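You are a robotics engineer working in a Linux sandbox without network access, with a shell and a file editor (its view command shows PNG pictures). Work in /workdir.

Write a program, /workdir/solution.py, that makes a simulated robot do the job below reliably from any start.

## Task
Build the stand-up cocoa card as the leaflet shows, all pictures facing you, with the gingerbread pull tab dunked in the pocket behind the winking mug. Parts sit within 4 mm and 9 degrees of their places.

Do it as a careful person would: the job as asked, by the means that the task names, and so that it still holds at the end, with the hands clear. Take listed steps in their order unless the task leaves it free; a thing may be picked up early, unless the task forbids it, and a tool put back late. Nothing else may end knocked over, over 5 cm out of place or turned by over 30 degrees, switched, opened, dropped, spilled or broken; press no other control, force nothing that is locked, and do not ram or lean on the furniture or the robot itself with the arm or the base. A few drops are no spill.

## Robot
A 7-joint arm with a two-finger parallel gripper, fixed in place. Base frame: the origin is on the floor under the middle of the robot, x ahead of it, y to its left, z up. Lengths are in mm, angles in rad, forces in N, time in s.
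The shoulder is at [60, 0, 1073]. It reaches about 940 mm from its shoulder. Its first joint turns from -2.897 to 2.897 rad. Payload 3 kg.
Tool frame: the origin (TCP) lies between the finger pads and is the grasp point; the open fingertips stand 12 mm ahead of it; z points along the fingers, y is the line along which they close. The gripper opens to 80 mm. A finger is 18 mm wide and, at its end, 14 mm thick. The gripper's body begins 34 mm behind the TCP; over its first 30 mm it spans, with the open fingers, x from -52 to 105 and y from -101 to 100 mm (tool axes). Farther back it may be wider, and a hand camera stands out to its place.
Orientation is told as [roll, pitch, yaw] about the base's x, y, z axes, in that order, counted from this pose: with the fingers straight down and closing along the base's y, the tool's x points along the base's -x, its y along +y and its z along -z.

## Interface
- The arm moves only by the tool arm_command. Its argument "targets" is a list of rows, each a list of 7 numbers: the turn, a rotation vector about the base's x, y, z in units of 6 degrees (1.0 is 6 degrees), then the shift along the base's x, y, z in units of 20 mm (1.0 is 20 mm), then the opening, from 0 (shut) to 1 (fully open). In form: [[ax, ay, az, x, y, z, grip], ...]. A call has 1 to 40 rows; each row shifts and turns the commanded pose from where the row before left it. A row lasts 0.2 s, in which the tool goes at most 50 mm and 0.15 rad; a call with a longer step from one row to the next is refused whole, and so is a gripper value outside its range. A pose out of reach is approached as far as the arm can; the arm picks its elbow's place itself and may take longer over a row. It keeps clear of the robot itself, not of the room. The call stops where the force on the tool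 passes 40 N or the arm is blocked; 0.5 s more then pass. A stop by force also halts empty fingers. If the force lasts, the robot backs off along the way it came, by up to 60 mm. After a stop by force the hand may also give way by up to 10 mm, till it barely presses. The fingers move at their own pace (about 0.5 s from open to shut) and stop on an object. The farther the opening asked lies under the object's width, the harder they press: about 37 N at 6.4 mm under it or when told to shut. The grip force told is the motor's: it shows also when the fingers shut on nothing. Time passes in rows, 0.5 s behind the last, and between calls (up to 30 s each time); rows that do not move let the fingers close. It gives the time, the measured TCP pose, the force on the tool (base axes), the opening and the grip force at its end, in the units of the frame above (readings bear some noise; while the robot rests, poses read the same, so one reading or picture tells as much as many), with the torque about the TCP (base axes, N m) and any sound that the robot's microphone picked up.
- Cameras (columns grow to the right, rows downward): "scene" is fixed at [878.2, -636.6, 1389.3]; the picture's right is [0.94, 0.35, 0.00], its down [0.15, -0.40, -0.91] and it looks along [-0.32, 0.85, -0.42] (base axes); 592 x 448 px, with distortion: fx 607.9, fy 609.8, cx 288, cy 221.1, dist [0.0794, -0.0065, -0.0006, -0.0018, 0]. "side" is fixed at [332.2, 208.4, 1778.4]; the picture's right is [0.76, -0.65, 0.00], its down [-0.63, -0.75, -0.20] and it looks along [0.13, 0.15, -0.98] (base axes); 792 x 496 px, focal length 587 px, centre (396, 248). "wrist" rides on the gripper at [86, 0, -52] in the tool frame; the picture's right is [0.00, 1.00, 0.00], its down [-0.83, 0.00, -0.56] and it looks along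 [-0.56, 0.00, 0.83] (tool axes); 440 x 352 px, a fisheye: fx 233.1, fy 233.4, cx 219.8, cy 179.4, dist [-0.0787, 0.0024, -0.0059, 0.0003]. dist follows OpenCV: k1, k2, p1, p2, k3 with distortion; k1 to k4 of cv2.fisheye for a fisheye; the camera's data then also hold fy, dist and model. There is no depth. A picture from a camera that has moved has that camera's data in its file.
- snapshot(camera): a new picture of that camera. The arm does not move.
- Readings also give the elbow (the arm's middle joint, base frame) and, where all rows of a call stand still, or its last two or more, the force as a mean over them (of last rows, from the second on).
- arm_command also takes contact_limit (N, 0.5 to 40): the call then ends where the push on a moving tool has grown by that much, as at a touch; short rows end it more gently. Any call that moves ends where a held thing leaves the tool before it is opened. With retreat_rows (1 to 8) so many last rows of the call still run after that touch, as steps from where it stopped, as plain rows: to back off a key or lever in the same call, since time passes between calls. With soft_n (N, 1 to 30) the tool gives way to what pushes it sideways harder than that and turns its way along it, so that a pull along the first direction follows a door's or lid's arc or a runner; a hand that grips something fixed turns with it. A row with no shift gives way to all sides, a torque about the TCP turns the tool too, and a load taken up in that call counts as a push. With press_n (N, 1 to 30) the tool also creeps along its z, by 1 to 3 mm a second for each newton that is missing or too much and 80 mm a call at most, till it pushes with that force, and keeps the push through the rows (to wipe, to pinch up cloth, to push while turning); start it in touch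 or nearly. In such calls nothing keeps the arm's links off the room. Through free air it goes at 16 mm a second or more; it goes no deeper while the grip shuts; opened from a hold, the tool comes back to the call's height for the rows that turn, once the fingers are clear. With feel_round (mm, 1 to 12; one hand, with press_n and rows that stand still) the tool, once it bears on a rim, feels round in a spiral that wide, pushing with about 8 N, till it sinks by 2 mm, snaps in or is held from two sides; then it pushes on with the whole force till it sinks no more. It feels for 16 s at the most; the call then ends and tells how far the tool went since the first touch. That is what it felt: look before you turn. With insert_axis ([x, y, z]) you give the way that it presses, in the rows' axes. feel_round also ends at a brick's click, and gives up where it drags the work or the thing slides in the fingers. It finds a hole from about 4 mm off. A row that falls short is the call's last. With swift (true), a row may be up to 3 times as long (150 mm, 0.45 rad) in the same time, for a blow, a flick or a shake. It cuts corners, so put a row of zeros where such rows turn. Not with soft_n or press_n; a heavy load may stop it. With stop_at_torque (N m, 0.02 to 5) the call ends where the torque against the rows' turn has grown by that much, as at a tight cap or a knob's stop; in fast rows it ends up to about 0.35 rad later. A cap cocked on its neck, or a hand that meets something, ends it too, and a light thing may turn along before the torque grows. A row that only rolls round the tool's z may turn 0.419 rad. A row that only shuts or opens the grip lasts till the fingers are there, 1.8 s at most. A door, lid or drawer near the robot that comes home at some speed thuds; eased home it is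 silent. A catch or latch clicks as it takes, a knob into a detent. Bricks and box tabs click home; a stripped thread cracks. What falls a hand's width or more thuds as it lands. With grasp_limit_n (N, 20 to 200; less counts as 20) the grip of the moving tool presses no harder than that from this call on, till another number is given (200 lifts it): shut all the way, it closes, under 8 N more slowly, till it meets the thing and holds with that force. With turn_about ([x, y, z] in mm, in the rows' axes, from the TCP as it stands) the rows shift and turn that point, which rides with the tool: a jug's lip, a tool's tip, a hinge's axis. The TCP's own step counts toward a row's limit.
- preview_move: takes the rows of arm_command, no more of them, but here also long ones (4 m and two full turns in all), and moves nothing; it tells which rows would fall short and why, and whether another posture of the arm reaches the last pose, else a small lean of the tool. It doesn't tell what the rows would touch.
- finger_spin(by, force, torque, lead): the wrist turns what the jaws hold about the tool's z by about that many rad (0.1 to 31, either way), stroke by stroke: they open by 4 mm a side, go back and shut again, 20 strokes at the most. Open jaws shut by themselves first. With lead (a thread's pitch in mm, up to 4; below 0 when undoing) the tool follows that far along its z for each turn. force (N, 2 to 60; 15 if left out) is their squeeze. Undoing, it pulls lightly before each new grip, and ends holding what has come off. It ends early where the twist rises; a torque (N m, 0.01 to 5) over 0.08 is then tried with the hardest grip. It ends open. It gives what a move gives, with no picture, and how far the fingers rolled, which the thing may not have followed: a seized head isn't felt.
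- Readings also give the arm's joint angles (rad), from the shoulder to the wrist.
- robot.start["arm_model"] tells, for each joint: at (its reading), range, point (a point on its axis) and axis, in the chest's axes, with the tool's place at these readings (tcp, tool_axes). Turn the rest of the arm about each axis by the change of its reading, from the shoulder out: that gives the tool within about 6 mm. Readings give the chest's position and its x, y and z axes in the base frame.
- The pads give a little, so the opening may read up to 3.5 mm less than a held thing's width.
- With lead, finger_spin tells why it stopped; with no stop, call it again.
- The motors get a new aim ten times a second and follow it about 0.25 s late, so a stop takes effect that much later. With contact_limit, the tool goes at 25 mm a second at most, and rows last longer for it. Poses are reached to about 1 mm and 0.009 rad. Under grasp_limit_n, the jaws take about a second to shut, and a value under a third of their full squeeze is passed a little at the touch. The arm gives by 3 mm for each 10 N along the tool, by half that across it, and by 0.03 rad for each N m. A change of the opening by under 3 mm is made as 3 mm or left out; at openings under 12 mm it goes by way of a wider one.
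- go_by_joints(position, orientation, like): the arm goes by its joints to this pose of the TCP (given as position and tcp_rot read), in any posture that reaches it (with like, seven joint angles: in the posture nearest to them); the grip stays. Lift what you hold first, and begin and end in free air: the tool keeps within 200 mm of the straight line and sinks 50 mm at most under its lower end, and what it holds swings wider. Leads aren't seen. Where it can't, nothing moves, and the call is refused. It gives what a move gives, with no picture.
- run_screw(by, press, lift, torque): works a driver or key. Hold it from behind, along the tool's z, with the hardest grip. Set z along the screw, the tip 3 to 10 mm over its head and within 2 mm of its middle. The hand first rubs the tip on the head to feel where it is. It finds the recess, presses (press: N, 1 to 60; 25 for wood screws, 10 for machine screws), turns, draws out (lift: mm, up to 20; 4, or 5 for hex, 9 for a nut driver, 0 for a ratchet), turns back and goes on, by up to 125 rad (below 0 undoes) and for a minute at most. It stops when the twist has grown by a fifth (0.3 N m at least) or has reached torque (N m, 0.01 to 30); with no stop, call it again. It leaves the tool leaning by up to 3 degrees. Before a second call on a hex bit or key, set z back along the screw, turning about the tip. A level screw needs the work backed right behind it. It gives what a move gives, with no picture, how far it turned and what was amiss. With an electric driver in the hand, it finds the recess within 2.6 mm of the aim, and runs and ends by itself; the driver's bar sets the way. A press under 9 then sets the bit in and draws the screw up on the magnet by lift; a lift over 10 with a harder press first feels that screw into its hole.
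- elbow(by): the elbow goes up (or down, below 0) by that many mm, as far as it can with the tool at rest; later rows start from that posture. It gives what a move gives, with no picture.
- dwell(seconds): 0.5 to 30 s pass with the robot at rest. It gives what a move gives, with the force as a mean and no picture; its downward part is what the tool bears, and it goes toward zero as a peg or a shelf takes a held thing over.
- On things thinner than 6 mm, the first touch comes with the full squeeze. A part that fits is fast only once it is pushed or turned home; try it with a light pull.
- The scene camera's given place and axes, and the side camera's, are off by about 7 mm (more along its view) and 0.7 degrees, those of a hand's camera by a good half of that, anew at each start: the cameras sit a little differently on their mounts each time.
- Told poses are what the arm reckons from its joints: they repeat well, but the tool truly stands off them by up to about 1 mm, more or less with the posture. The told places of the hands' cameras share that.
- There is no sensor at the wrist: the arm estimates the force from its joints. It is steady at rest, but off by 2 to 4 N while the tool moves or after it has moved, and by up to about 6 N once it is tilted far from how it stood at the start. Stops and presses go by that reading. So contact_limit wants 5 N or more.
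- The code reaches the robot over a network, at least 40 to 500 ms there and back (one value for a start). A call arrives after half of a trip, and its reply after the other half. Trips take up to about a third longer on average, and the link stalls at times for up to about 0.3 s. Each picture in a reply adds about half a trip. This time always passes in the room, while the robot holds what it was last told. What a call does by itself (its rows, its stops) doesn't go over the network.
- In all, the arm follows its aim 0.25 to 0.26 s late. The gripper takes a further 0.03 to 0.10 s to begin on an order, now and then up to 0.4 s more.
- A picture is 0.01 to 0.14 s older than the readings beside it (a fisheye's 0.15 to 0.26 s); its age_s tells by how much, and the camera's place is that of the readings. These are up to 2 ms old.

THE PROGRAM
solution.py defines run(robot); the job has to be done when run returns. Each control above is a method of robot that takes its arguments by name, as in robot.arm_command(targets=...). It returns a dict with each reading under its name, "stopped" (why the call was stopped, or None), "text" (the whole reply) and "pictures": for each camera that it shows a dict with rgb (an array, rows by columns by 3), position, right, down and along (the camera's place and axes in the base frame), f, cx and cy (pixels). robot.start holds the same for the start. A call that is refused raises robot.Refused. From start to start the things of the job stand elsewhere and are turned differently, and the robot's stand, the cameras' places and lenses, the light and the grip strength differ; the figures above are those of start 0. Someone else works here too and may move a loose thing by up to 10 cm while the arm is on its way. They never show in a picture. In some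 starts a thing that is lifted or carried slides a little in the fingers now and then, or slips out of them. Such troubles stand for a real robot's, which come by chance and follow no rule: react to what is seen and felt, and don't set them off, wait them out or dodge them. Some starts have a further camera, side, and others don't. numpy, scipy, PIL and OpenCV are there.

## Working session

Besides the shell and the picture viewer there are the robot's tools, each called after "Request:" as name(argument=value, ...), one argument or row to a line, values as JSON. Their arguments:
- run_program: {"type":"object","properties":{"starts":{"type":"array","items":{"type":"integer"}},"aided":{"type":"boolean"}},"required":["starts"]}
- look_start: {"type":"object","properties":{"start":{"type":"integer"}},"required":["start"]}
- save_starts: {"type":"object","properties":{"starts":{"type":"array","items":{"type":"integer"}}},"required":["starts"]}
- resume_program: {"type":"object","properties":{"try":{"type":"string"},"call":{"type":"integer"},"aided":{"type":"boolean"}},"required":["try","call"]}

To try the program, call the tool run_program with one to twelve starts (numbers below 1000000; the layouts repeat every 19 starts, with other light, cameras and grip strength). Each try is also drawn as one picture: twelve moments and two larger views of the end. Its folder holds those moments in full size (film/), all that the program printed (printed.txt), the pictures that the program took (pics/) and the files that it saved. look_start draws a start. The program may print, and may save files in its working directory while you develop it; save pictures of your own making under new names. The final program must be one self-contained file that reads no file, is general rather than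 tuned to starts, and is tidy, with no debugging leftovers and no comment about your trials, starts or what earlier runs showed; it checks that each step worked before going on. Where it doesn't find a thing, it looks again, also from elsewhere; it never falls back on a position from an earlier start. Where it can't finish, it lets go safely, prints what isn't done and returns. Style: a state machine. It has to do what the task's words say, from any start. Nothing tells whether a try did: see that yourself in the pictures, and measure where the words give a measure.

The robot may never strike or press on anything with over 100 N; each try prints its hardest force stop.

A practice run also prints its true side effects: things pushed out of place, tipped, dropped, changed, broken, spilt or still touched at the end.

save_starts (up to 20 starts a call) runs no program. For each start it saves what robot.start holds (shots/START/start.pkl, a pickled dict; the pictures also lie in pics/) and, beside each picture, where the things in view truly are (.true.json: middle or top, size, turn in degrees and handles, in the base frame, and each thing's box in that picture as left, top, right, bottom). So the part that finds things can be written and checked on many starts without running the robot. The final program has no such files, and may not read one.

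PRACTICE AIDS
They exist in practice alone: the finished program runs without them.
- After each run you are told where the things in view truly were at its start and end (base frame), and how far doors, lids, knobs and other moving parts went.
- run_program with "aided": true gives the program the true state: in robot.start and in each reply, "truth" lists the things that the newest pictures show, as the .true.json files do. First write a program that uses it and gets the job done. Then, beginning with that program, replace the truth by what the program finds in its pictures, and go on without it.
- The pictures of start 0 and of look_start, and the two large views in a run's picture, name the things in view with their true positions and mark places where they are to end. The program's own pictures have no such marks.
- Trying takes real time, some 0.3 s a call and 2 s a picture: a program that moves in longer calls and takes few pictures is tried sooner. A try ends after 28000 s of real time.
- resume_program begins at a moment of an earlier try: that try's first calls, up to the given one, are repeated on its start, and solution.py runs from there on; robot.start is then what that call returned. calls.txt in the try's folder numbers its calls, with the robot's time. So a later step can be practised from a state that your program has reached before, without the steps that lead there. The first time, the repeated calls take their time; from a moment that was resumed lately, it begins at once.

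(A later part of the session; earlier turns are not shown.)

```bash
cd /workdir && cat src/d_view.py src/e_parts.py
```

```text
# --------------------------------------------------------------------------------------------
# Pictures
# --------------------------------------------------------------------------------------------

class View:
    """A picture with its camera's lens and told pose (base frame)."""

    def __init__(self, picture, opening=None):
        self.rgb = np.asarray(picture["rgb"], np.float32)
        axes = np.column_stack([picture["right"], picture["down"], picture["along"]])
        self.told = pose(picture["position"], Rotation.from_matrix(axes).as_matrix())
        self.focus = np.array([picture["f"], picture.get("fy", picture["f"])])
        self.centre = np.array([picture["cx"], picture["cy"]])
        self.dist = picture.get("dist", np.zeros(5))
        self.fisheye = picture.get("model") == "fisheye"
        self.opening = opening      # of the fingers, for a picture of the hand's camera
        self.drift = np.zeros(6)    # how the tool truly stood off its told pose
        self.kit = None             # the kit's pose as this picture shows it
        self.screens = np.zeros((0, 6))     # blocks round the parts that were in the way

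    def pixels(self, points):
        """Where points, given in the camera's frame, show."""
        k, flat = self.dist, points[..., :2]
        if self.fisheye:
            radius = np.linalg.norm(flat, axis=-1, keepdims=True) + 1e-9
            angle = np.minimum(np.arctan2(radius, points[..., 2:]), 1.3)
            flat = flat / radius * angle * np.polyval([k[3], k[2], k[1], k[0], 1], angle ** 2)
        else:
            flat = np.clip(flat / np.maximum(points[..., 2:], 1e-3), -1.5, 1.5)
            square = (flat ** 2).sum(axis=-1, keepdims=True)
            skew = np.array([k[3], k[2]])
            flat = (flat * (np.polyval([k[4], k[1], k[0], 1], square) + 2 * (flat @ skew)[..., None])
                    + skew * square)
        return flat * self.focus + self.centre

    def shows(self, pixels):
        inside = ((pixels > 4) & (pixels < np.array(self.rgb.shape[1::-1]) - 5)).all(axis=-1)
        if self.fisheye:
            inside &= np.linalg.norm((pixels - self.centre) / self.focus, axis=-1) < 0.87
        return inside

    def colours(self, pixels):
        """The colours at a two-dimensional array of pixels."""
        return cv2.remap(self.rgb, pixels.astype(np.float32), None, cv2.INTER_LINEAR,
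                         borderMode=cv2.BORDER_REPLICATE)


def shares(rgb):
    """The shares of red and of green in colours."""
    return (rgb[..., :2] + 1) / (rgb.sum(axis=-1, keepdims=True) + 3)


def board_stencil(yaw, cell):
    """What a plan of the turned kit should show: (green, red) weights about its origin."""
    span = np.arange(-470, 470 + cell / 2, cell)
    spots = mesh(span, span) @ turn("z", yaw)[:2, :2]

    def within(blocks, by=0.0):
        return np.any([((spots > block[0:4:2]) & (spots < block[1:4:2])).all(axis=-1)
                       for block in grown(blocks, by)], axis=0)

    board = within(BOARD)
    green = 1.0 * (board & ~within(FIXTURES, 8)) - within(FIXTURES) - (within(BOARD, 30) & ~board)
    red = 2.0 * within(TIERS) - 0.5 * (within(TIERS, 25) & ~within(TIERS))
    return np.dstack([green, red]).astype(np.float32)


def search_board(views, cameras, middle, spread, heights, yaws, cell):
    """Matches the kit's plan to the views laid flat. Gives the kit's pose and a score up to 1."""
    span = np.arange(-470 - spread, 470 + spread + cell / 2, cell)
    stencils = [board_stencil(yaw, cell) for yaw in yaws]
    best_score, best = -np.inf, None
    for height in heights:
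        ground = mesh(middle[0] + span, middle[1] + span, [height])[:, :, 0]
        plan, count = np.zeros(ground.shape[:2] + (2,), np.float32), 0
        for view, camera in zip(views, cameras):
            pixels = view.pixels(apply(invert(camera), ground))
            seen = view.shows(pixels)
            if view.fisheye:
                seen &= pixels[..., 1] < view.centre[1] + 0.2 * view.focus[1]
            red, green = np.moveaxis(shares(view.colours(pixels)), -1, 0)
            plan += seen[..., None] * np.clip(np.dstack([green - red - 0.03, red - 0.53]) / 0.03, -1, 1)
            count = count + seen
        plan /= np.sqrt(np.maximum(count, 1), dtype=np.float32)[..., None]
        for yaw, stencil in zip(yaws, stencils):
            scores = cv2.matchTemplate(plan, stencil, cv2.TM_CCORR) / np.abs(stencil).sum()
            cell_index = np.unravel_index(scores.argmax(), scores.shape)
            place = np.asarray(middle[:2]) - spread + np.array(cell_index) * cell
            faces_robot = place @ turn("z", yaw)[:2, 1] > 0
            if faces_robot and scores.max() > best_score:
                best_score, best = scores.max(), pose([*place, height], turn("z", yaw))
    return best, best_score


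STEP, RIDGE, DARK = range(3)    # a change of colour, a pale line, the outline of a dark patch


def line_points(lines, spacing):
    """Points along (start, end, kind) lines, with the line's direction and kind at each."""
    points, directions, kinds = [], [], []
    for start, end, kind in lines:
        way = np.subtract(end, start)
        count = max(int(np.linalg.norm(way) / spacing), 3)
        points.append(np.linspace(start, end, count + 2)[1:-1])
        directions.append(np.tile(way / np.linalg.norm(way), (count, 1)))
        kinds += [kind] * count
    return np.vstack(points), np.vstack(directions), np.array(kinds)


def top_edges(block, kind):
    """The right, front, left and back edge of a block's top."""
    left, right, front, back, _, top = block
    corners = [(right, back, top), (right, front, top), (left, front, top), (left, back, top)]
    return [(start, end, kind) for start, end in zip(corners, corners[1:] + corners[:1])]


def board_lines():
    """The board's ruling, and the top edges of the board and of its racks."""
    lines = [((u, -190, 0), (u, 110, 0), RIDGE) for u in range(-375, 376, 25)]
    lines += [((-375, v, 0), (375, v, 0), RIDGE) for v in range(-190, 111, 25)]
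    for block in [BOARD, BANNER_STAND] + CARD_RACKS:
        lines += top_edges(block, STEP)
    return line_points(lines, 4.5)


def base_lines():
    """The edges of the base's steps and slots."""
    lines = top_edges(TIERS[-1], STEP)
    for block in TIERS[:-1]:
        lines += top_edges(block, STEP)[:3]
    for u, v, z, half in SLOTS:
        lines += top_edges((u - half - 0.5, u + half + 0.5, v - 1.5, v + 1.5, 0, z - 0.5), DARK)[:3]
    return line_points(lines, 3)


def pad_lines(opening):
    """The tips and backs of the black finger pads in the tool's frame."""
    lines = []
    for side in (1, -1):
        for edge in (((1.5, 9.4), (8, 9.4)), ((9, 8), (9, -5))):
            ends = [(8.2, side * (opening / 2 + y), z) for y, z in edge]
            lines.append((*ends[::side], DARK))
    return line_points(lines, 0.8)


def find_lines(view, points, directions, kinds, reach):
    """Looks up to reach pixels across lines (camera's frame) for where they truly show.

    Gives which were found, their pixels, and the direction across them.
    """
    pixels = view.pixels(points)
    along = view.pixels(points + directions / 2) - pixels
    along /= np.linalg.norm(along, axis=1, keepdims=True) + 1e-9
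    across = along @ np.array([[0.0, 1.0], [-1.0, 0.0]])
    offsets = np.arange(-reach - 4, reach + 4.1, 0.5)
    spots = pixels[:, None] + across[:, None] * offsets[:, None]
    profile = np.mean([view.colours(spots + along[:, None] * k) for k in (-1.5, 0, 1.5)], axis=0)
    grey = profile.mean(axis=2)
    slope = gaussian_filter1d(profile, 1.6, axis=1, order=1)
    strength = np.choose(kinds[:, None], [
        2 * np.linalg.norm(slope, axis=2),
        -24 * gaussian_filter1d(grey, 2.2, axis=1, order=2, mode="nearest", truncate=6),
        -4 * slope.mean(axis=2) * (np.roll(grey, -4, axis=1) < 1.6 * grey.min(axis=1, keepdims=True) + 25)])
    best = np.where(np.abs(offsets) <= reach, strength, -np.inf).argmax(axis=1)
    offset = offsets[0] + 0.5 * summit(strength, best)
    found = (strength[np.arange(len(best)), best] > 5) & (np.abs(offset) <= reach)
    found &= (kinds != RIDGE) | (profile[..., 1] > 1.05 * profile[..., 0]).all(axis=1)
    return found, (pixels + across * offset[:, None])[found], across[found]


# How far a fit may expect each thing to be off, in mm and mrad: the tool at each view (six
# numbers), the camera on its mount (six), and the kit (u, v, z, turn).
TOOL_DOUBT, SURE = [0.6] * 3 + [1.5] * 3, [0] * 6
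CALIBRATING = TOOL_DOUBT + [4, 4, 8, 8, 8, 8] + [50, 50, 50, 50]
FINDING_AGAIN = TOOL_DOUBT + SURE + [50, 50, 5, 50]
FOLLOWING_BOARD = TOOL_DOUBT + SURE + [3, 3, 0, 8]
FOLLOWING_BASE = SURE + SURE + [1, 1, 0, 5]


class Sight:
    """Knows where the kit stands and how the hand's camera sits, by fitting lines to views."""

    def __init__(self, mount):
        self.mount = mount              # the camera's told pose in the tool's frame
        self.mount_error = np.zeros(6)
        self.kit = None                 # the kit's pose in the base frame
        self.board, self.base = board_lines(), base_lines()

    @property
    def eye(self):
        return self.mount @ nudge(self.mount_error)

    def tool(self, view):
        """The tool's true pose at a fitted view, in the kit's frame."""
        return invert(view.kit) @ view.told @ invert(self.mount) @ nudge(view.drift)

    def camera(self, view):
        return self.tool(view) @ self.eye

    def visible(self, view, points, blocks=()):
        """Which points of the kit's frame the view shows, past the hand and these blocks."""
        camera = self.camera(view)
        seen = view.shows(view.pixels(apply(invert(camera), points)))
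        hand = grown(hand_blocks(view.opening)[:-1], 2)
        seen[seen] = ~hidden(apply(invert(self.tool(view)), points[seen]), self.eye[:3, 3], hand)
        seen[seen] = ~hidden(points[seen], camera[:3, 3], grown(blocks, 0))
        return seen

    def colours(self, view, points):
        return view.colours(view.pixels(apply(invert(self.camera(view)), points)))

    def _matches(self, view, lines, reach, with_pads):
        """Lists (points, whether they ride with the tool, pixels found, direction across)."""
        camera = self.camera(view)
        use = np.linalg.norm(lines[0] - camera[:3, 3], axis=1) < max(260, 1.6 * camera[2, 3])
        use[use] = self.visible(view, lines[0][use], np.vstack([grown(FIXTURES, -1), view.screens]))
        sets = [([item[use] for item in lines], False, invert(camera))] if use.any() else []
        if with_pads:
            sets.append((pad_lines(view.opening), True, invert(self.eye)))
        matches = []
        for (points, directions, kinds), rides, to_camera in sets:
            found, pixels, across = find_lines(view, apply(to_camera, points),
                                               directions @ to_camera[:3, :3].T, kinds, reach)
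            matches.append((points[found], rides, pixels, across))
        return matches, use.sum()

    def _misses(self, view, matches, change):
        """Pixels by which the matches are missed after a change of (drift, mount, kit)."""
        eye = self.mount @ nudge(self.mount_error + change[6:12])
        kit = view.kit @ nudge([*change[12:15], 0, 0, change[15]])
        camera = invert(kit) @ view.told @ invert(self.mount) @ nudge(view.drift + change[:6]) @ eye
        return np.concatenate([np.zeros(0)] + [
            ((view.pixels(apply(invert(eye if rides else camera), points)) - pixels) * across).sum(axis=1)
            for points, rides, pixels, across in matches])

    def _fit(self, views, lines, reaches, doubt):
        """Fits what is in doubt. Gives the share of the lines in view found where they belong."""
        free, count = np.flatnonzero(doubt), len(views)
        doubts = np.r_[doubt[:6] * count, doubt[6:]] + 1e-6
        moved = np.zeros(4)
        for reach in reaches:
            matches, expected = zip(*(self._matches(view, lines, reach, any(doubt[6:12])) for view in views))
            for _ in range(3):
                state = np.r_[np.ravel([view.drift for view in views]), self.mount_error, moved]
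                normal, pull = np.diag(doubts ** -2), state / doubts ** 2 * (doubts > 1e-3)
                hits = 0
                for k, view in enumerate(views):
                    misses = self._misses(view, matches[k], np.zeros(16))
                    slopes = np.column_stack([(self._misses(view, matches[k], 0.01 * axis) - misses) / 0.01
                                              for axis in np.eye(16)[free]])
                    weights = (1 + (misses / (0.25 * reach)) ** 2) ** -2
                    own = np.r_[6 * k:6 * k + 6, 6 * count:len(state)][free]
                    normal[np.ix_(own, own)] += slopes.T @ (slopes * weights[:, None])
                    pull[own] += slopes.T @ (weights * misses)
                    hits += (np.abs(misses) < 0.7).sum()
                step = -np.linalg.solve(normal, pull)
                self.mount_error, moved = self.mount_error + step[-10:-4], moved + step[-4:]
                for k, view in enumerate(views):
                    view.drift = view.drift + step[6 * k:6 * k + 6]
                    view.kit = view.kit @ nudge([*step[-4:-1], 0, 0, step[-1]])
        return hits / max(sum(expected), 1)

    def fit_kit(self, views, reaches, doubt):
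        """Fits the kit's pose, and the mount if in doubt, to views. Tells whether they agree."""
        for view in views:
            view.kit = self.kit
        lines = [np.concatenate(pair) for pair in zip(self.board, self.base)]
        agreement = self._fit(views, lines, reaches, doubt)
        self.kit = views[0].kit
        return agreement > 0.5

    def follow(self, view, at_base):
        """Fits the kit's pose to a view, and tells whether it's still about where it was.

        The board slides easily and the base has some play on it, so at the base its own edges count.
        """
        view.kit = self.kit
        if self._fit([view], self.board, (8, 5, 3, 2), FOLLOWING_BOARD) < 0.45:
            return False
        if at_base:
            self._fit([view], self.base, (6, 4, 2), FOLLOWING_BASE)
        self.kit = view.kit
        return True

    def find_fingers(self, views):
        """Shifts the mount so that the dark pads lie about where they show."""
        shifts = mesh(np.arange(-11, 12), np.arange(-11, 12), np.arange(-20, 21, 2)).reshape(-1, 3)
        score = -0.0005 * (shifts ** 2).sum(axis=1)
        for view in views:
            points, directions, _ = pad_lines(view.opening)
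            for sign in (1, -1):
                beside = apply(invert(self.mount), points + sign * np.cross((1.2, 0, 0), directions))
                grey = view.colours(view.pixels(beside - shifts[:, None])).mean(axis=2)
                score += sign * np.log(grey + 10).mean(axis=1)
        self.mount_error = np.r_[shifts[score.argmax()], 0, 0, 0]


# --------------------------------------------------------------------------------------------
# Finding and measuring the parts
# --------------------------------------------------------------------------------------------

GRAIN = 0.5     # mm per cell of a picture laid into a part's plane


def elevation(sight, view, plane, us, zs, blocks=()):
    """The view laid into the u-z plane of a pose: colours by (u, z), and which of them show."""
    points = apply(plane, mesh(us, [0], zs)[:, 0])
    seen = sight.visible(view, points.reshape(-1, 3), blocks)
    return sight.colours(view, points), seen.reshape(points.shape[:2])


def likeness(part, picture, seen, zs):
    """For each u of a rack's elevation: how much it looks as if the part stood there, 0 to 1,
    and how sharply both ends of its shoulder show."""
    cells = np.arange(len(picture))

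    def at(values, u):
        return np.interp(cells + u / GRAIN, cells, values, left=0, right=0)

    smooth = np.clip(shares(cv2.GaussianBlur(picture, None, 1 / GRAIN)), (0.15, 0.16), 0.68)
    fits = []
    for colour, u, z in part.spots:
        row = np.searchsorted(zs, z)
        fit = np.exp(-((smooth[:, row] - COLOURS[colour]) ** 2).sum(axis=1) / (2 * 0.08 ** 2))
        fits.append(at(np.where(seen[:, row], fit, 0.5), u))
    band = np.abs(zs - 10) < 7 if part.long else np.abs(zs) < 1.6
    slope = gaussian_filter1d(np.log(picture[:, band].mean(axis=1) + 20), 1 / GRAIN, axis=0, order=1)
    steps = np.linalg.norm(slope, axis=1) * seen[:, band].all(axis=1) / GRAIN
    left, right = at(steps, -part.shoulder), at(steps, part.shoulder)
    print_fit = (np.mean(fits, axis=0) + np.min(fits, axis=0)) / 2
    return print_fit * np.tanh(np.minimum(left, right) / 0.06), left + right


def find_parts(sight, rows, parts):
    """Sets the foot of each part that is found along the rows: (u from, u to, v, z, views)."""
    stands = []
    for left, right, v, z, views in rows:
        us, zs = np.arange(left - 30, right + 30, GRAIN), np.arange(-3, 70, GRAIN)
        nearest = np.argmin([np.abs(us - sight.camera(view)[0, 3]) for view in views], axis=0)
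        plane = pose((0, v + parts[0].sheet, z))
        pictures = [elevation(sight, view, plane, us, zs) for view in views]
        scores, sharpness = np.array([
            np.choose(nearest, [likeness(part, *picture, zs) for picture in pictures])
            for part in parts]).transpose(1, 0, 2)
        best = scores.max(axis=0) * (us > left) * (us < right)
        while best.max() > 0.2:
            off = np.abs(us - us[best.argmax()])
            cells = summit(sharpness, (sharpness * (off <= 3)).argmax(axis=1))
            stands.append((scores[:, off <= 3].max(axis=1), us[0] + cells * GRAIN, v, z,
                           views[nearest[best.argmax()]]))
            best[off < 18] = 0
    for part in parts:
        part.foot = None
    scores = np.reshape([stand[0] for stand in stands], (-1, len(parts)))
    for stand, k in zip(*linear_sum_assignment(scores, maximize=True)):
        _, us, v, z, view = stands[stand]
        if scores[stand, k] > 0.35:
            parts[k].stand((us[k], v, z))
            parts[k].portrait = view


def paleness(sight, view, points):
    """How much points look like the cut edge of card, which is white or, in shade, grey."""
    colours = sight.colours(view, points) + 10
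    return np.log(colours.min(axis=-1) ** 1.3 / colours.max(axis=-1))


def measure_lean(sight, view, part):
    """The lean at which the part's cut edge lies in a view from above; None if nowhere.

    The edge is paler than what lies beyond it; on its other side a face may show, pale or not.
    """
    eye = sight.camera(view)[:3, 3]
    rim = part.rim() + (0, part.sheet, 0)
    outwards = np.cross((0, -1, 0), rim - np.roll(rim, -1, axis=0))
    towards_eye = apply(invert(part.pose), eye) - rim
    rim = rim[((outwards * towards_eye).sum(axis=1) > 0) & (rim[:, 2] > part.height / 2)]
    leans = np.arange(-9, 9.1, 0.2)
    poses = [part.pose_at(part.foot, lean) for lean in leans]
    points = np.stack([apply(where, rim) for where in poses])
    eyes = np.array([apply(invert(where), eye) for where in poses])
    back_shows = np.clip(eyes[:, 1:2] * part.height / eyes[:, 2:] / 2, -1, 1)
    seen = sight.visible(view, points.reshape(-1, 3)).reshape(points.shape[:2])
    front, edge, back = (paleness(sight, view, points + (0, v, 0)) for v in (-2.3, 0, 2.3))
    beyond = (front * (1 + back_shows) + back * (1 - back_shows)) / 2
    ridge = ((edge - beyond) * seen).sum(axis=1) / max(seen.sum(axis=1).max(), 1)
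    ridge = gaussian_filter1d(ridge, 120 / part.height)
    if ridge.max() < 0.15:
        return None
    return leans[0] + 0.2 * summit(ridge, ridge.argmax())


def face_plane(part):
    return part.pose @ pose((0, part.sheet, 0))


def face_grid(part, margin=0):
    low, high = part.bounds
    return (np.arange(low[0] - margin, high[0] + margin + GRAIN / 2, GRAIN),
            np.arange(-margin, high[1] + 2 + margin + GRAIN / 2, GRAIN))


def learn_face(sight, part):
    us, zs = face_grid(part)
    picture, seen = elevation(sight, part.portrait, face_plane(part), us, zs)
    part.face = picture, seen & (part.covers(mesh(us, zs)) | part.covers(mesh(us, zs - 1.5)))


def match_face(sight, view, part, blocks, margin=14):
    """How far (u, z) the part's print lies off where it's thought to be, and how well it matches."""
    template, mask = part.face
    picture, seen = elevation(sight, view, face_plane(part), *face_grid(part, margin), blocks)
    edge = int(margin / GRAIN)
    mask = mask & seen[edge:edge + len(mask), edge:edge + mask.shape[1]]
    if mask.sum() * GRAIN ** 2 < 100:
        return np.zeros(2), 0.0
    picture, template = (cv2.GaussianBlur(np.sqrt(item), None, 0.6 / GRAIN) for item in (picture, template))
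    scores = np.nan_to_num(cv2.matchTemplate(picture, template, cv2.TM_CCOEFF_NORMED,
                                             mask=mask.astype(np.uint8)), posinf=0, neginf=0)
    i, j = np.unravel_index(scores.argmax(), scores.shape)
    if part.long:
        i, j = edge, scores[edge].argmax()
        return np.array([0, summit(scores[i], j) * GRAIN - margin]), scores[i, j]
    return np.array([summit(scores[:, j], i), summit(scores[i], j)]) * GRAIN - margin, scores.max()
```

```bash
cd /workdir && cat src/f_arm.py src/g_plan.py
```

```text
# --------------------------------------------------------------------------------------------
# The arm
# --------------------------------------------------------------------------------------------

class Arm:
    """Moves the tool in straight lines between poses of the base frame."""

    def __init__(self, robot):
        self.robot = robot
        self.reading = robot.start
        self.aim = self.pose
        self.opening = self.width
        self.shoulder = np.add(robot.start["chest position"], robot.start["arm_model"]["point"][1])

    @property
    def pose(self):
        rotation = Rotation.from_euler("xyz", self.reading["tcp_rot"]).as_matrix()
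        return pose(self.reading["position"], rotation @ np.diag([-1.0, 1.0, -1.0]))

    @property
    def width(self):
        return self.reading["width"]

    def move(self, target, opening=None, pace=35.0, spin=0.12, rest=0, **options):
        """Goes at pace mm and spin rad a row, then rests for some rows. Tells whether it got there."""
        if opening is not None:
            self.opening = opening
        swing = Rotation.from_matrix(target[:3, :3] @ self.aim[:3, :3].T).as_rotvec()
        shift = target[:3, 3] - self.aim[:3, 3]
        count = min(int(max(np.linalg.norm(shift) / pace, np.linalg.norm(swing) / spin)) + 1, 40 - rest)
        grip = min(self.opening / 80, 1.0)
        row = np.r_[np.degrees(swing) / 6 / count, shift / 20 / count, grip].tolist()
        self.reading = self.robot.arm_command(targets=[row] * count + [[0] * 6 + [grip]] * rest, **options)
        astray = not options and np.linalg.norm((self.pose - target)[:3, 3]) > 3
        self.aim = self.pose if self.reading["stopped"] or astray else target
        return not self.reading["stopped"]

    def feel_in(self, way):
        """Presses lightly along a way and feels round for an opening."""
        self.move(self.aim, rest=2, press_n=4, feel_round=3, insert_axis=np.asarray(way).tolist())
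        self.aim = self.pose

    def set_grip(self, opening, **options):
        self.move(self.aim, opening, rest=3, **options)

    def view(self, camera="wrist"):
        return View(self.robot.snapshot(camera=camera)["pictures"][camera], self.width)

    def slack(self, tool):
        """How many mm short of full stretch the arm is with the tool at this pose."""
        wrist = apply(tool, (0, 0, -207)) - self.shoulder
        along = wrist @ tool[:3, 2]
        return 719 - np.hypot(np.sqrt(wrist @ wrist - along ** 2) - 88, along)


# --------------------------------------------------------------------------------------------
# Planning grips and ways
# --------------------------------------------------------------------------------------------

@dataclass
class Grip:
    hold: np.ndarray    # the tool's pose in the part's frame
    take_lean: float    # how the part leans as it is drawn out
    put_lean: float     # and as it is put in


@dataclass
class Stroke:
    """A move of the fingertips: they come down at the first of the poses and go through the others."""
    poses: list
    press: bool = True      # whether they press on the thing, or push it from the side
    force: float = 20.0     # the most that they may push with
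    opening: float = 0.0


def taking_opening(part, lean):
    """An opening that goes round the part however it rocks, for a grip at this lean."""
    askew = abs(lean if part.loose is None else lean - part.lean)
    return min(part.thickness + 7 + 2 * (part.height - part.pivot) * np.radians(6 + askew), 80)


class Room:
    """What the hand has to keep clear of, and how far the arm reaches; in the kit's frame."""

    def __init__(self, arm, kit, parts):
        self.arm, self.kit = arm, kit
        tops = [mesh(np.linspace(left, right, int((right - left) / 6) + 2),
                     np.linspace(front, back, int((back - front) / 6) + 2), [top]).reshape(-1, 3)
                for left, right, front, back, _, top in FIXTURES]
        self.points = np.vstack(tops + [apply(part.pose, part.points()) for part in parts])

    def slack(self, tool):
        return self.arm.slack(self.kit @ tool)

    def reachable(self, tool):
        """The pose, leaned towards the robot about the fingertips if it's too far as it is."""
        for lean in range(0, 31):
            leaned = pose(tool[:3, 3], turn("x", lean) @ tool[:3, :3])
            if self.slack(leaned) > 7:
                break
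        return leaned

    def clearance(self, frame, blocks):
        """How far blocks, given in a frame, stay from everything."""
        corners = apply(frame, blocks[:, list(itertools.product((0, 1), (2, 3), (4, 5)))])
        points = apply(invert(frame), self.points)
        for axis in (2, 0, 1):
            points = points[(points[:, axis] > blocks[:, 2 * axis].min() - 13)
                            & (points[:, axis] < blocks[:, 2 * axis + 1].max() + 13)]
        return min(gap(points, blocks) - 1, (corners[..., 2] - np.minimum(ground(corners), 0)).min(), 12)

    def hand_clearance(self, tool, opening, astride=False):
        """Astride lets something other than the part stand between the fingers."""
        between = [] if astride else [(-9, 9, -opening / 2, opening / 2, -7, 12)]
        return self.clearance(tool, np.vstack([hand_blocks(opening)] + between))

    def way(self, start, end, opening, lowest, part=None, hold=None):
        """Poses to go up to, across to and down to, with the hand and the part that it holds."""
        def clear(tool):
            if part is not None:
                low, high = part.bounds
                block = [low[0], high[0], *part.faces, part.lowest - 6.5, high[1]]
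                if self.clearance(tool @ invert(hold), np.array([block])) < 10:
                    return False
            return self.hand_clearance(tool, opening) > 10

        count = int(np.linalg.norm((end - start)[:3, 3]) / 15) + 8
        for height in max(start[2, 3], end[2, 3], lowest) + np.arange(0, 250, 10):
            up, over = (self.reachable(shifted(tool, (0, 0, height - tool[2, 3]))) for tool in (start, end))
            if all(clear(blend(up, over, share)) for share in np.linspace(0, 1, count)):
                break
        return [up, over, end]

    def plan_grip(self, part, goal):
        """The best grip that takes the part from where it stands to the goal, or None."""
        def strain(tool, opening):
            slack = min(self.slack(tool), self.slack(shifted(tool, (0, 0, part.sunk + 10))))
            clearance = self.hand_clearance(tool, opening, part.rides) if slack > 4 else 0
            if clearance < 1 or not -225 < hand_yaw(tool) < 35:
                return np.inf
            return 3 * (max(14 - slack, 0) / 10) ** 2 + 3 * (max(4.5 - clearance, 0) / 3.5) ** 2

        def best_lean(hold, choices):
            best = np.inf, 0.0
            for cost, lean, where, opening in choices:
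                if cost < best[0]:
                    best = min(best, (cost + strain(where @ hold, opening), lean))
            return best

        leans = [((lean / 4) ** 2, lean) for lean in np.arange(part.most_lean + 0.1)]
        puts = [(cost, lean, part.pose_at(goal, lean), part.thickness + 8) for cost, lean in leans]
        if part.loose is not None:
            leans = [((by / 12) ** 2, part.lean + by) for by in (0, 5, -5, 10, -10, 17, -17, 24, -24)
                     if abs(part.lean + by) <= max(abs(part.lean), 12)]
        takes = [(cost, lean, part.stance(lean), taking_opening(part, lean)) for cost, lean in leans]
        best_cost, best = 14.0, None
        own = part.rim()
        for cost, hold in grip_choices(part):
            if cost >= best_cost:
                break
            if gap(apply(invert(hold), own), hand_blocks(0)[-3:]) < 4:
                continue
            taking, take_lean = best_lean(hold, takes)
            if cost + taking < best_cost:
                putting, put_lean = best_lean(hold, puts)
                if cost + taking + putting < best_cost:
                    best_cost, best = cost + taking + putting, Grip(hold, take_lean, put_lean)
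        return best

    def may_stroke(self, tool, opening=0.0):
        """Whether the hand has room and reach at a pose where its fingertips are close to things."""
        tips = apply(tool, FINGERTIPS + np.sign(FINGERTIPS) * (2.5, 2.5 + opening / 2, 0))
        blocks = hand_blocks(opening)
        blocks[:2, 5] -= 5
        return ((tips[:, 2] > ground(tips) - 0.5).all() and self.slack(shifted(tool, 25 * UP)) > 4
                and self.clearance(tool, blocks) > 2.5)

    def free_length(self, tool, way, most):
        """How far, up to the most, the shut hand can go along a way."""
        lengths = np.linspace(0, most, int(most / 8) + 2)
        free = list(itertools.takewhile(lambda length: self.may_stroke(shifted(tool, way * length)), lengths))
        return max(free, default=0.0)

    def plan_draw(self, part):
        """A pull behind a card rack that draws the board nearer at the part's end; or None."""
        spots = [np.array([u, back + 15, 4]) for left, right, _, back, _, _ in CARD_RACKS
                 for u in np.arange(left + 15, right - 10, 20)]
        spots.sort(key=lambda spot: abs(spot[0] - part.foot[0]))
        for spot, (_, rotation) in itertools.product(spots, HAND_TURNS):
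            start = touching(spot, rotation)
            if self.may_stroke(start):
                return Stroke([start, shifted(start, (0, -45, 0))], press=False, force=25)
        return None

    def plan_topple(self, part):
        """A push that lays a steep part down, or else takes it off what it leans on; or None."""
        points = apply(part.pose, part.spread(3))
        high, low = points[:, 2].max() - 7, points[:, 2].min() + 5
        across = unit(part.pose[:3, 1] * (1, 1, 0))
        along = np.cross(across, UP)
        wanted = unit(np.r_[CLEARING, 0] - part.foot) / 2 - (0, 1, 0)
        for axis, level in ((across, high), (along, high), (along, (high + low) / 2), (along, low)):
            band = points[np.abs(points[:, 2] - level - 4) < 6]
            spot = np.r_[band[:, :2].mean(axis=0), level]
            ways = sorted((axis, -axis), key=lambda way: -way @ wanted)
            for way, (_, rotation) in itertools.product(ways, HAND_TURNS):
                if way @ part.pose[:3, 2] > 0.3:
                    continue    # that would only push it against what it leans on
                tool = touching(spot, rotation)
                behind = 5 - ((points[points[:, 2] > level - 2] - spot) @ way).min()
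                start = shifted(tool, -way * ((tool[:3, 3] - spot) @ way + np.abs(way @ rotation) @ (9, 14, 4) + behind))
                length = behind + min(((points - spot) @ way).max() + 14, 50)
                if self.free_length(start, way, length) == length:
                    return Stroke([start, shifted(start, way * length)], press=False, force=6)
        return None

    def plan_drag(self, part, shift, step=2):
        """A stroke that presses on a lying part and takes it as far along a shift as can be; or None.

        The part isn't drawn against anything that stands higher than it lies by more than the step.
        """
        points = apply(part.pose, part.spread(3))
        things = self.points[self.points[:, 2] > ground(self.points) + 1]
        near = cKDTree(np.vstack([things, (0, 0, 1000)]))

        def slides(way, length):
            moved = points + way * length
            rising = ground(moved) > np.maximum(points[:, 2] + step, ground(points))
            return not rising.any() and near.query(moved)[0].min() > min(near.query(points)[0].min() - 1, 3)

        def gain(way, length):
            return np.linalg.norm(shift) - np.linalg.norm(shift - way * length)

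        ways = []
        for way in [unit(shift)] + [turn("z", angle)[:, 0] for angle in range(0, 360, 30)]:
            lengths = np.linspace(0, way @ shift, 30) if way @ shift > 0 else []
            free = list(itertools.takewhile(lambda length: slides(way, length), lengths))
            ways.append((way, max(free, default=0.0)))
        turns = sorted(((cost + unsteadiness(rotation, part.pose[:3, 1]), rotation) for cost, rotation in HAND_TURNS),
                       key=lambda choice: choice[0])
        best_worth, best = min(np.linalg.norm(shift) / 8, 3), None
        for way, most in sorted(ways, key=lambda item: -gain(*item))[:4]:
            for (doubt, spot), (cost, rotation) in itertools.product(pressing_spots(part, way * most), turns):
                if gain(way, most) / (1 + doubt + cost) > best_worth:
                    start = pressing(touching(spot, rotation), points, part.thickness)
                    length = self.free_length(start, way, most)
                    if gain(way, length) / (1 + doubt + cost) > best_worth:
                        best_worth, best = gain(way, length) / (1 + doubt + cost), (start, way * length)
        return best and self.follow_ground(*best, points, part.thickness)

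    def follow_ground(self, start, shift, points, thickness):
        """A drag that sinks as the part under it does, and ends soon after that drops off an edge."""
        poses, dropped = [start], 0
        for by in np.linspace(0 * shift, shift, int(np.linalg.norm(shift) / 4) + 2)[1:]:
            level = shifted(start, by + (poses[-1] - start)[2, 3] * UP)
            tool = pressing(level, points + by, thickness)
            dropped += dropped > 0 or (level - tool)[2, 3] > 3.2
            tool = level if dropped else tool
            if dropped > 3 or not self.may_stroke(tool):
                break
            poses.append(tool)
        bends = np.abs(np.diff([tool[2, 3] for tool in poses], 2)) > 0.05
        return Stroke([start] + list(itertools.compress(poses[1:-1], bends)) + poses[-1:])

    def plan_twist(self, part, shift, angle):
        """A stroke with a finger on each end of a flat part that turns it; or None."""
        low, high = part.bounds
        length, axis = max((high[0] - low[0], 0), (high[1] - part.lowest, 2))
        opening = np.clip(length - 22, 14, 70)
        middle = apply(part.pose, part.middle + (0, np.mean(part.faces), 0)) + UP * (FINGERTIP + part.thickness / 2)
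        along = np.degrees(np.arctan2(*part.pose[1::-1, axis])) - 90
        yaws = [yaw for yaw in along + np.arange(-2, 2) * 180 if -215 < yaw < 25]
        twists = [(yaw, np.clip(yaw + by, -215, 25) - yaw, by) for yaw in yaws
                  for by in np.array([angle, angle - np.sign(angle) * 360]) / 0.83]    # it lags behind
        for yaw, twist, _ in sorted(twists, key=lambda item: abs(item[2] - item[1]) + abs(item[2]) / 10):
            poses = [hand_pose(middle + shift * share, yaw=yaw + twist * share) for share in np.linspace(0, 1, 13)]
            if all(self.may_stroke(tool, opening) for tool in poses):
                return Stroke(poses[::4], opening=opening)
        return None


# The ways to hold the hand for a stroke, each with a cost.
HAND_TURNS = sorted((((abs(lean - 2) + abs(tilt - 1)) / 100 + abs(yaw + 80) / 1000,
                      hand_pose((0, 0, 0), tilt, lean, yaw)[:3, :3])
                     for yaw in (-90, 0, -180) for lean in (0, 15, 24, 33, -15) for tilt in (0, 15, -15)),
                    key=lambda choice: choice[0])


def unsteadiness(rotation, normal):
    """The cost of pressing on a face other than by the pads' edge; flat fingertips slip and chatter."""
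    pitch, roll, _ = np.abs(normal @ rotation)
    return 3 * max(0.25 - pitch, 0) + roll


def pressing(tool, points, thickness):
    """The pose, raised or lowered till the fingertips press a part with these points on the ground."""
    borne = points[points[:, 1] > APRON[2]] - tool[:3, 3]
    corners = FINGERTIPS @ tool[:3, :3].T
    # The unknowns are the two slopes and the height of the part's underside, and the tool's height.
    rows = np.vstack([np.insert(-borne[:, :2], [2, 2], (-1, 0), axis=1), np.insert(corners[:, :2], [2, 2], (1, -1), axis=1)])
    limits = np.r_[-ground(borne + tool[:3, 3]), corners[:, 2] - thickness]
    height = linprog((0, 0, 0, 1), rows, limits, bounds=[(-1, 1), (-1, 1), (-50, 100), (-50, 100)]).fun
    return shifted(tool, (height - tool[2, 3]) * UP)


def pressing_spots(part, shift):
    """Lists (doubt, point) on a lying part to drag it by: first where it is wide and borne, and trails."""
    own = part.spread(3)
    points = apply(part.pose, own)
    around = np.linalg.norm(own[:, None] - own, axis=2) < 7
    doubts = (2 * (1 - around.sum(axis=1) / around.sum(axis=1).max()) + points @ unit(shift) / 60
              + np.abs(points[:, 2] - ground(points)) / 8 - points[:, 2] / 30)
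    doubts[points[:, 1] + min(shift[1], 0) < APRON[2] + 5] = np.inf
    chosen = []
    for k in np.argsort(doubts):
        if doubts[k] < doubts.min() + 1.5 and all(np.linalg.norm(own[k] - own[j]) > 7 for j in chosen):
            chosen.append(k)
    return [(doubts[k] - doubts.min(), points[k]) for k in chosen[:7]]


def grip_choices(part):
    """Lists (cost, tool's pose in the part's frame): first those that hold well and stand straight."""
    low, high = part.bounds
    across = np.linspace(low[0] - 4, high[0] + 4, min(int((high[0] - low[0]) / 3) + 3, 25))
    places = mesh(across, np.arange(high[1] - 15, high[1] + 7, 1.0)).reshape(-1, 2)
    pad = mesh(np.arange(-7.5, 7.6, 1.5), [0], np.arange(-5, 11.1, 1.6)).reshape(-1, 3)
    choices = []
    for tilt in (0, 6, -6, 12, -12, 18, 24, 30, 36, 43, 50):
        spots = places[:, None] + apply(hand_pose((0, 0, 0), tilt), pad)[:, ::2]
        area, area_if_slid = (2.4 * part.covers(spots + (0, slide), part.pocket).sum(axis=1) for slide in (0, 7))
        costs = (5 * np.maximum(1 - area / 170, 0) + 3 * np.maximum(1 - area_if_slid / 110, 0)
                 + abs(tilt) / 20 + np.abs(places[:, 0]) / 60 + (high[1] - places[:, 1]) / 100)
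        tips = places[:, 1] + apply(hand_pose((0, 0, 0), tilt), [(-9, 0, 12), (9, 0, 12)])[:, 2].min()
        fit = (area > 45) & (tips > 5)
        choices += [(cost, hand_pose((u, np.mean(part.faces), z), tilt))
                    for cost, (u, z) in zip(costs[fit], places[fit])]
    return sorted(choices, key=lambda choice: choice[0])
```

```bash
cd /workdir && sed -n 1,340p src/h_job.py
```

```text
# --------------------------------------------------------------------------------------------
# The job
# --------------------------------------------------------------------------------------------

class State(Enum):
    LOCATE = auto()     # find the kit
    SURVEY = auto()     # find the parts in their racks
    CHOOSE = auto()     # go on to the leaflet's next step
    TAKE = auto()       # draw the part out of where it stands
    DRAW_NEAR = auto()  # pull the board a little nearer, if the part is out of reach
    CARRY = auto()      # bring it over its place
    PUT = auto()        # feel it into its slot
    DUNK = auto()       # dunk the pull tab in the mug's pocket
    HANG = auto()       # hang the banner on the backdrop
    CHECK = auto()      # see whether the part sits
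    SEARCH = auto()     # look for a part that has fallen or isn't where it should be
    TOPPLE = auto()     # lay it flat, if it stands so that it can't be taken
    SLIDE = auto()      # slide it till its top stands out over the table's edge
    SCOOP = auto()      # take it there by its faces
    GIVE_UP = auto()    # leave the part and go on without it
    INSPECT = auto()    # look the whole card over
    LEAVE = auto()      # take the hand away
    HALT = auto()       # let go and stop, where the arm can't go on safely
    DONE = auto()


class Stuck(Exception):
    """The step can't be done."""


class Astray(Exception):
    """The kit isn't where it was thought to be."""


class Bumped(Astray):
    """The hand has met something on its way."""


class Slipped(Exception):
    """The part has left the fingers."""


def fits(misfit):
    return misfit is not None and np.linalg.norm(misfit) < 3


class Job:
    def __init__(self, robot):
        self.arm = Arm(robot)
        self.sight = Sight(invert(self.arm.pose) @ View(robot.start["pictures"]["wrist"]).told)
        self.overviews = []         # the views from above that the kit was found in
        self.parts = leaflet_parts()
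        self.named = {part.name: part for part in self.parts}
        self.backdrop = self.named["backdrop"]
        self.placed = []
        self.undone = {}            # why parts were given up, by their names
        self.part = self.goal = self.grip = None
        self.holding = False
        self.drift = np.zeros(6)    # how the tool truly stands off its told pose
        self.trim = np.eye(4)       # what an aim needs on top for the tool truly to get there
        self.tries = Counter()
        self.after_locating = State.SURVEY
        self.headroom = 0.0         # the least height to travel at
        self.likely = None          # the pose that a lost part is expected in
        self.shaken = False         # whether something has fallen since the last step
        self.table_edge = None      # the v of the table's front edge

    def attempt(self, what, limit):
        """Counts a try at something. Gives the number of tries before it."""
        self.tries[what] += 1
        if self.tries[what] > limit:
            raise Stuck(f"{what} didn't work in {limit} tries")
        return self.tries[what] - 1

    # ---- what is where -------------------------------------------------------------------

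    @property
    def here(self):
        return invert(self.sight.kit) @ self.arm.pose @ nudge(self.drift)

    @property
    def held(self):
        """The pose of the part in the fingers."""
        return self.here @ invert(self.grip.hold)

    @property
    def waiting(self):
        return [part for part in self.parts if part not in self.placed and part.name not in self.undone]

    def standing(self, *without):
        without += (self.part,) * self.holding
        return [part for part in self.parts if part.foot is not None and part not in without]

    def room(self, *without):
        return Room(self.arm, self.sight.kit, self.standing(*without))

    def holds(self, part):
        return abs(self.arm.width - part.thickness + 0.4) < 1.3

    def home(self, height, aside=(0, 0, 0)):
        """The tool's pose with the held part so high above its goal, along its lean."""
        home = self.part.pose_at(self.goal, self.grip.put_lean)
        return shifted(home @ self.grip.hold, home[:3, 2] * height + aside)

    @property
    def left(self):
        """How far the held part still has to go down."""
        return (self.here - self.home(0))[2, 3]

    def mouth(self):
        """How far the slot or edge that the part has to meet lies off the straight way to its goal."""
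        part, host = self.part, self.named.get(self.part.host)
        leading = apply(self.home(part.sunk) @ invert(self.grip.hold), (0, 0, part.lowest))
        if host is None:
            return (self.goal - leading - (0, 0.3, 0)) * (0, 1, 0)
        if part.rides:
            return (apply(host.pose, (0, 0, host.height)) - leading) * (0, 1, 0)
        return (apply(host.pose, (0, host.faces[1], host.pocket[1][1])) - leading) * (1, 1, 0)

    # ---- moving --------------------------------------------------------------------------

    def go(self, target, opening=None, **options):
        """Goes straight to a pose. Tells whether nothing stopped the tool."""
        arrived = self.arm.move(self.sight.kit @ target @ self.trim, opening, **options)
        if self.holding and not self.holds(self.part):
            raise Slipped
        return arrived

    def shift(self, by, **options):
        aim = invert(self.sight.kit) @ self.arm.aim @ invert(self.trim)
        return self.go(shifted(aim, by), **options)

    def travel(self, target, opening=None, passing=False):
        """Goes over everything to a pose, or in passing only above it. The opening changes on the way."""
        self.trim, self.drift = np.eye(4), np.zeros(6)
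        if abs(hand_yaw(target) - hand_yaw(self.here)) > 150:
            self.travel(hand_pose(blend(self.here, target, 0.5)[:3, 3], yaw=-90), passing=True)
        start = invert(self.sight.kit) @ self.arm.aim
        cargo = (self.part, self.grip.hold) if self.holding else ()
        way = self.room().way(start, target, max(self.arm.width, opening or 0), self.headroom, *cargo)
        for waypoint, previous in zip(way[:2] if passing else way, [start] + way):
            if np.abs(waypoint - previous).max() > 0.02 or waypoint is way[1]:
                if not self.go(waypoint, None if waypoint is way[0] else opening, rest=1):
                    raise Bumped

    def align(self, target, point=(0, 0, 0)):
        """Brings a point that rides with the tool to where it is when the tool is at the target."""
        for gain in (1.0, 0.6, 0.5, 0.5):
            miss = np.abs(apply(self.here, point) - apply(target, point))
            if (miss < (0.8, 0.4, 1.2)).all():
                break
            self.trim = blend(self.trim, invert(self.here) @ invert(self.sight.kit) @ self.arm.aim, gain)
            self.go(target, rest=1)

    def straddle(self, part, grip):
        """Lowers the open fingers round a standing part. Tells whether they met nothing."""
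        stance = part.stance(grip.take_lean)
        tool = stance @ grip.hold
        hover = shifted(tool, stance[:3, 2] * (part.height - grip.hold[2, 3] + 22))
        self.travel(hover, taking_opening(part, grip.take_lean))
        self.note_lean(self.look(), part)
        self.align(hover)
        if not self.go(tool, pace=4, contact_limit=7):
            self.go(hover, pace=6)
            return False
        self.align(tool)
        return True

    def pinch(self):
        """Shuts the fingers, gently on a hollow part. Tells whether they have the part."""
        self.arm.set_grip(0, grasp_limit_n=20 if self.part.thickness > 2 else 200)
        return self.holds(self.part)

    def withdraw(self, part, grip):
        """Opens the fingers and lifts them clear of a standing part."""
        self.holding = False
        self.arm.set_grip(max(self.arm.opening, part.thickness + 9))
        self.shift((0, 0, part.height - grip.hold[2, 3] + 26), pace=8)

    def steady(self, part, lean):
        """Brings a standing part to a lean, with the fingers loosely round it."""
        room = self.room(part)
        grip = room.plan_grip(part, part.foot)
        if grip is None or not self.straddle(part, grip):
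            return
        tool = room.reachable(pose((part.stance(lean) @ grip.hold)[:3, 3], self.here[:3, :3]))
        self.go(tool, pace=3, rest=1)
        self.align(tool)
        askew = abs(np.arcsin(tool[2, 1]) + np.radians(lean))
        self.arm.set_grip(part.thickness + 1.5 + 17 * askew)
        part.lean = lean
        self.withdraw(part, grip)

    def straighten(self, part, lean, play):
        """Steadies a standing part till its top is within some mm of where it is at this lean."""
        for _ in range(3):
            if abs(np.radians(part.lean - lean)) * part.height < play:
                break
            self.steady(part, lean)
            self.look_from_above(part)

    def stroke(self, stroke):
        """Does a stroke, and gives the move that the hand made in it."""
        start, press = stroke.poses[0], stroke.press
        self.travel(shifted(start, 20 * UP), stroke.opening)
        touched = not self.go(shifted(start, -8 * press * UP), pace=2, contact_limit=5)
        begin = self.here
        for tool in stroke.poses if touched == press else []:
            if press:
                lift = min(max((begin - start)[2, 3], -1.5), (begin - tool)[2, 3])
                tool = shifted(tool, (lift - 2.7) * UP)
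            if not self.go(tool, pace=2.5, spin=0.05, contact_limit=stroke.force):
                break
        move = self.here @ invert(begin)
        self.shift(20 * UP, pace=5)
        return move

    def lose(self, likely):
        """Forgets where the part stands, to look for it round a likely pose."""
        self.holding, self.part.foot, self.likely, self.shaken = False, None, likely, True
        return State.SEARCH

    def let_go(self, lean):
        """Leaves the held part at its goal, at this lean."""
        part, grip = self.part, self.grip
        self.holding = False
        part.stand(self.goal, lean)
        back = (part.pose @ grip.hold - self.home(0))[1, 3]
        if abs(back) > 0.5:
            self.arm.set_grip(part.thickness + 3.5)
            self.shift((0, back + np.sign(back), 0), pace=2, rest=1)
        self.withdraw(part, grip)

    # ---- looking -------------------------------------------------------------------------

    def look(self):
        """A view from where the tool stands, fitted to the kit."""
        blocks = [part.block(part.pose) for part in self.standing()]
        if self.holding:
            blocks.append(self.part.block(self.held))
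        view = self.arm.view()
        view.screens = grown(blocks, 2)
        u, v, _ = self.here[:3, 3]
        if not self.sight.follow(view, at_base=abs(u) < 150 and v > -100):
            raise Astray
        self.drift = view.drift
        return view

    def look_from(self, tool, opening, backwards=(0, 0, 5)):
        """A view from a pose, or from as little farther back as leaves the hand room."""
        room = self.room()
        tool = room.reachable(tool)
        while room.hand_clearance(tool, opening) < 11:
            tool = room.reachable(shifted(tool, backwards))
        self.travel(tool, opening)
        return self.look()

    def look_from_front(self, u, v, z):
        return self.look_from(hand_pose((u, v - 15, z), lean=15, yaw=-90), 80, (0, -3, 5))

    def look_from_above(self, part):
        self.note_lean(self.look_from(hand_pose(part.foot + (-15, -8, part.height + 28)), 40), part)

    def look_round(self, spot):
        """Views of a spot from four sides, from higher than the lost part could stand."""
        around = ground(np.add(spot[:2], mesh([-60, 0, 60], [-60, 0, 60]))).max()
        above = np.array([spot[0], max(spot[1], BOARD[2] - 20), around + self.part.height + 70])
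        yaws = sorted((0, -60, -120, -180), reverse=bool(hand_yaw(self.here) > -90))
        return [self.look_from(hand_pose(above + 20 * turn("z", yaw)[:, 0], yaw=yaw), 80) for yaw in yaws]

    def note_lean(self, view, part):
        lean = None if part.rides or part.loose is not None else measure_lean(self.sight, view, part)
        if lean is not None:
            part.lean = lean
        if part.face is None:
            learn_face(self.sight, part)

    def misfit(self, view, part):
        """How far the part's print is off its place in a view from the front; None if not seen."""
        blocks = [other.block(other.pose) for other in self.standing(part)]
        (du, dz), score = match_face(self.sight, view, part, blocks)
        misfit = np.array([du, 0, dz])
        return misfit if score > (0.4 if fits(misfit) else 0.55) else None

    def measure_misfit(self, part):
        """Looks how far the part is off its place: from the front, and if in doubt from elsewhere."""
        misfits = []
        for u, z in ((0, 0), (-25, 15), (25, 30)):
            view = self.look_from_front(*part.foot + (u, 0, z + part.height / 2 + 65))
            misfits.append(self.misfit(view, part))
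            if fits(misfits[-1]):
                break
            self.look_from_above(self.named[part.host] if part.rides else part)
        return min((misfit for misfit in misfits if misfit is not None), key=np.linalg.norm, default=None)

    def to_brink(self):
        """For the lying part: the turn (degrees) and the shift that put its top over the table's edge.

        The wrist can lean far enough there only somewhat to the right of the robot.
        """
        part, lying = self.part, self.part.pose
        askew = np.degrees(np.arctan2(-lying[0, 2], -lying[1, 2]))
        if self.table_edge is None:
            return askew, None
        u, v, _ = apply(lying, part.middle)
        least = min(invert(self.sight.kit)[0, 3] + 130, 115)
        overhang = min(0.68 * (part.height - part.spread(2)[:, 2].mean()), 20)
        top = apply(lying, part.handle)
        return askew, np.array([np.clip(u, least, 115 if v > -165 else 350) - u,
                                self.table_edge - overhang - top[1], 0])

    # ---- states --------------------------------------------------------------------------

    def locate(self):
        """Finds the kit roughly in wide views, then well from above."""
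        sight, arm, first = self.sight, self.arm, not self.overviews
        before = self.attempt("finding the kit", 8)
        if before:
            up = shifted(arm.aim, (0, 0, max(arm.robot.start["position"][2] - arm.aim[2, 3], 0)))
            arm.move(up, pace=10)
            arm.move(pose(arm.shoulder) @ pose(rotation=turn("z", 12 * (-1) ** before))
                     @ pose(-arm.shoulder) @ up, rest=1)
        views = [arm.view(camera) for camera in arm.robot.start["pictures"]]
        sight.kit, _ = search_board(views, [view.told for view in views], (400, 0), 900,
                                    np.arange(600, 901, 20), np.arange(-180, 180, 5), 10)
        self.trim, self.drift, views = np.eye(4), np.zeros(6), []
        for position, yaw in (((-190, -70, 230), -90), ((190, -90, 230), -90), ((-40, -70, 230), 0)):
            self.go(hand_pose(position, yaw=yaw), None if self.holding else 80 if yaw else 22, rest=1)
            views.append(arm.view())
        if first:
            sight.find_fingers(views)
        yaw = np.degrees(np.arctan2(sight.kit[1, 0], sight.kit[0, 0]))
        sight.kit, _ = search_board(views, [view.told @ nudge(sight.mount_error) for view in views],
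                                    sight.kit[:2, 3], 60, sight.kit[2, 3] + np.arange(-60, 61, 5),
                                    yaw + np.arange(-6, 6.1, 1.5), 4)
        if not sight.fit_kit(views, (6, 4, 3, 2), CALIBRATING if first else FINDING_AGAIN):
            return State.LOCATE
        self.overviews = views
        return self.after_locating
```

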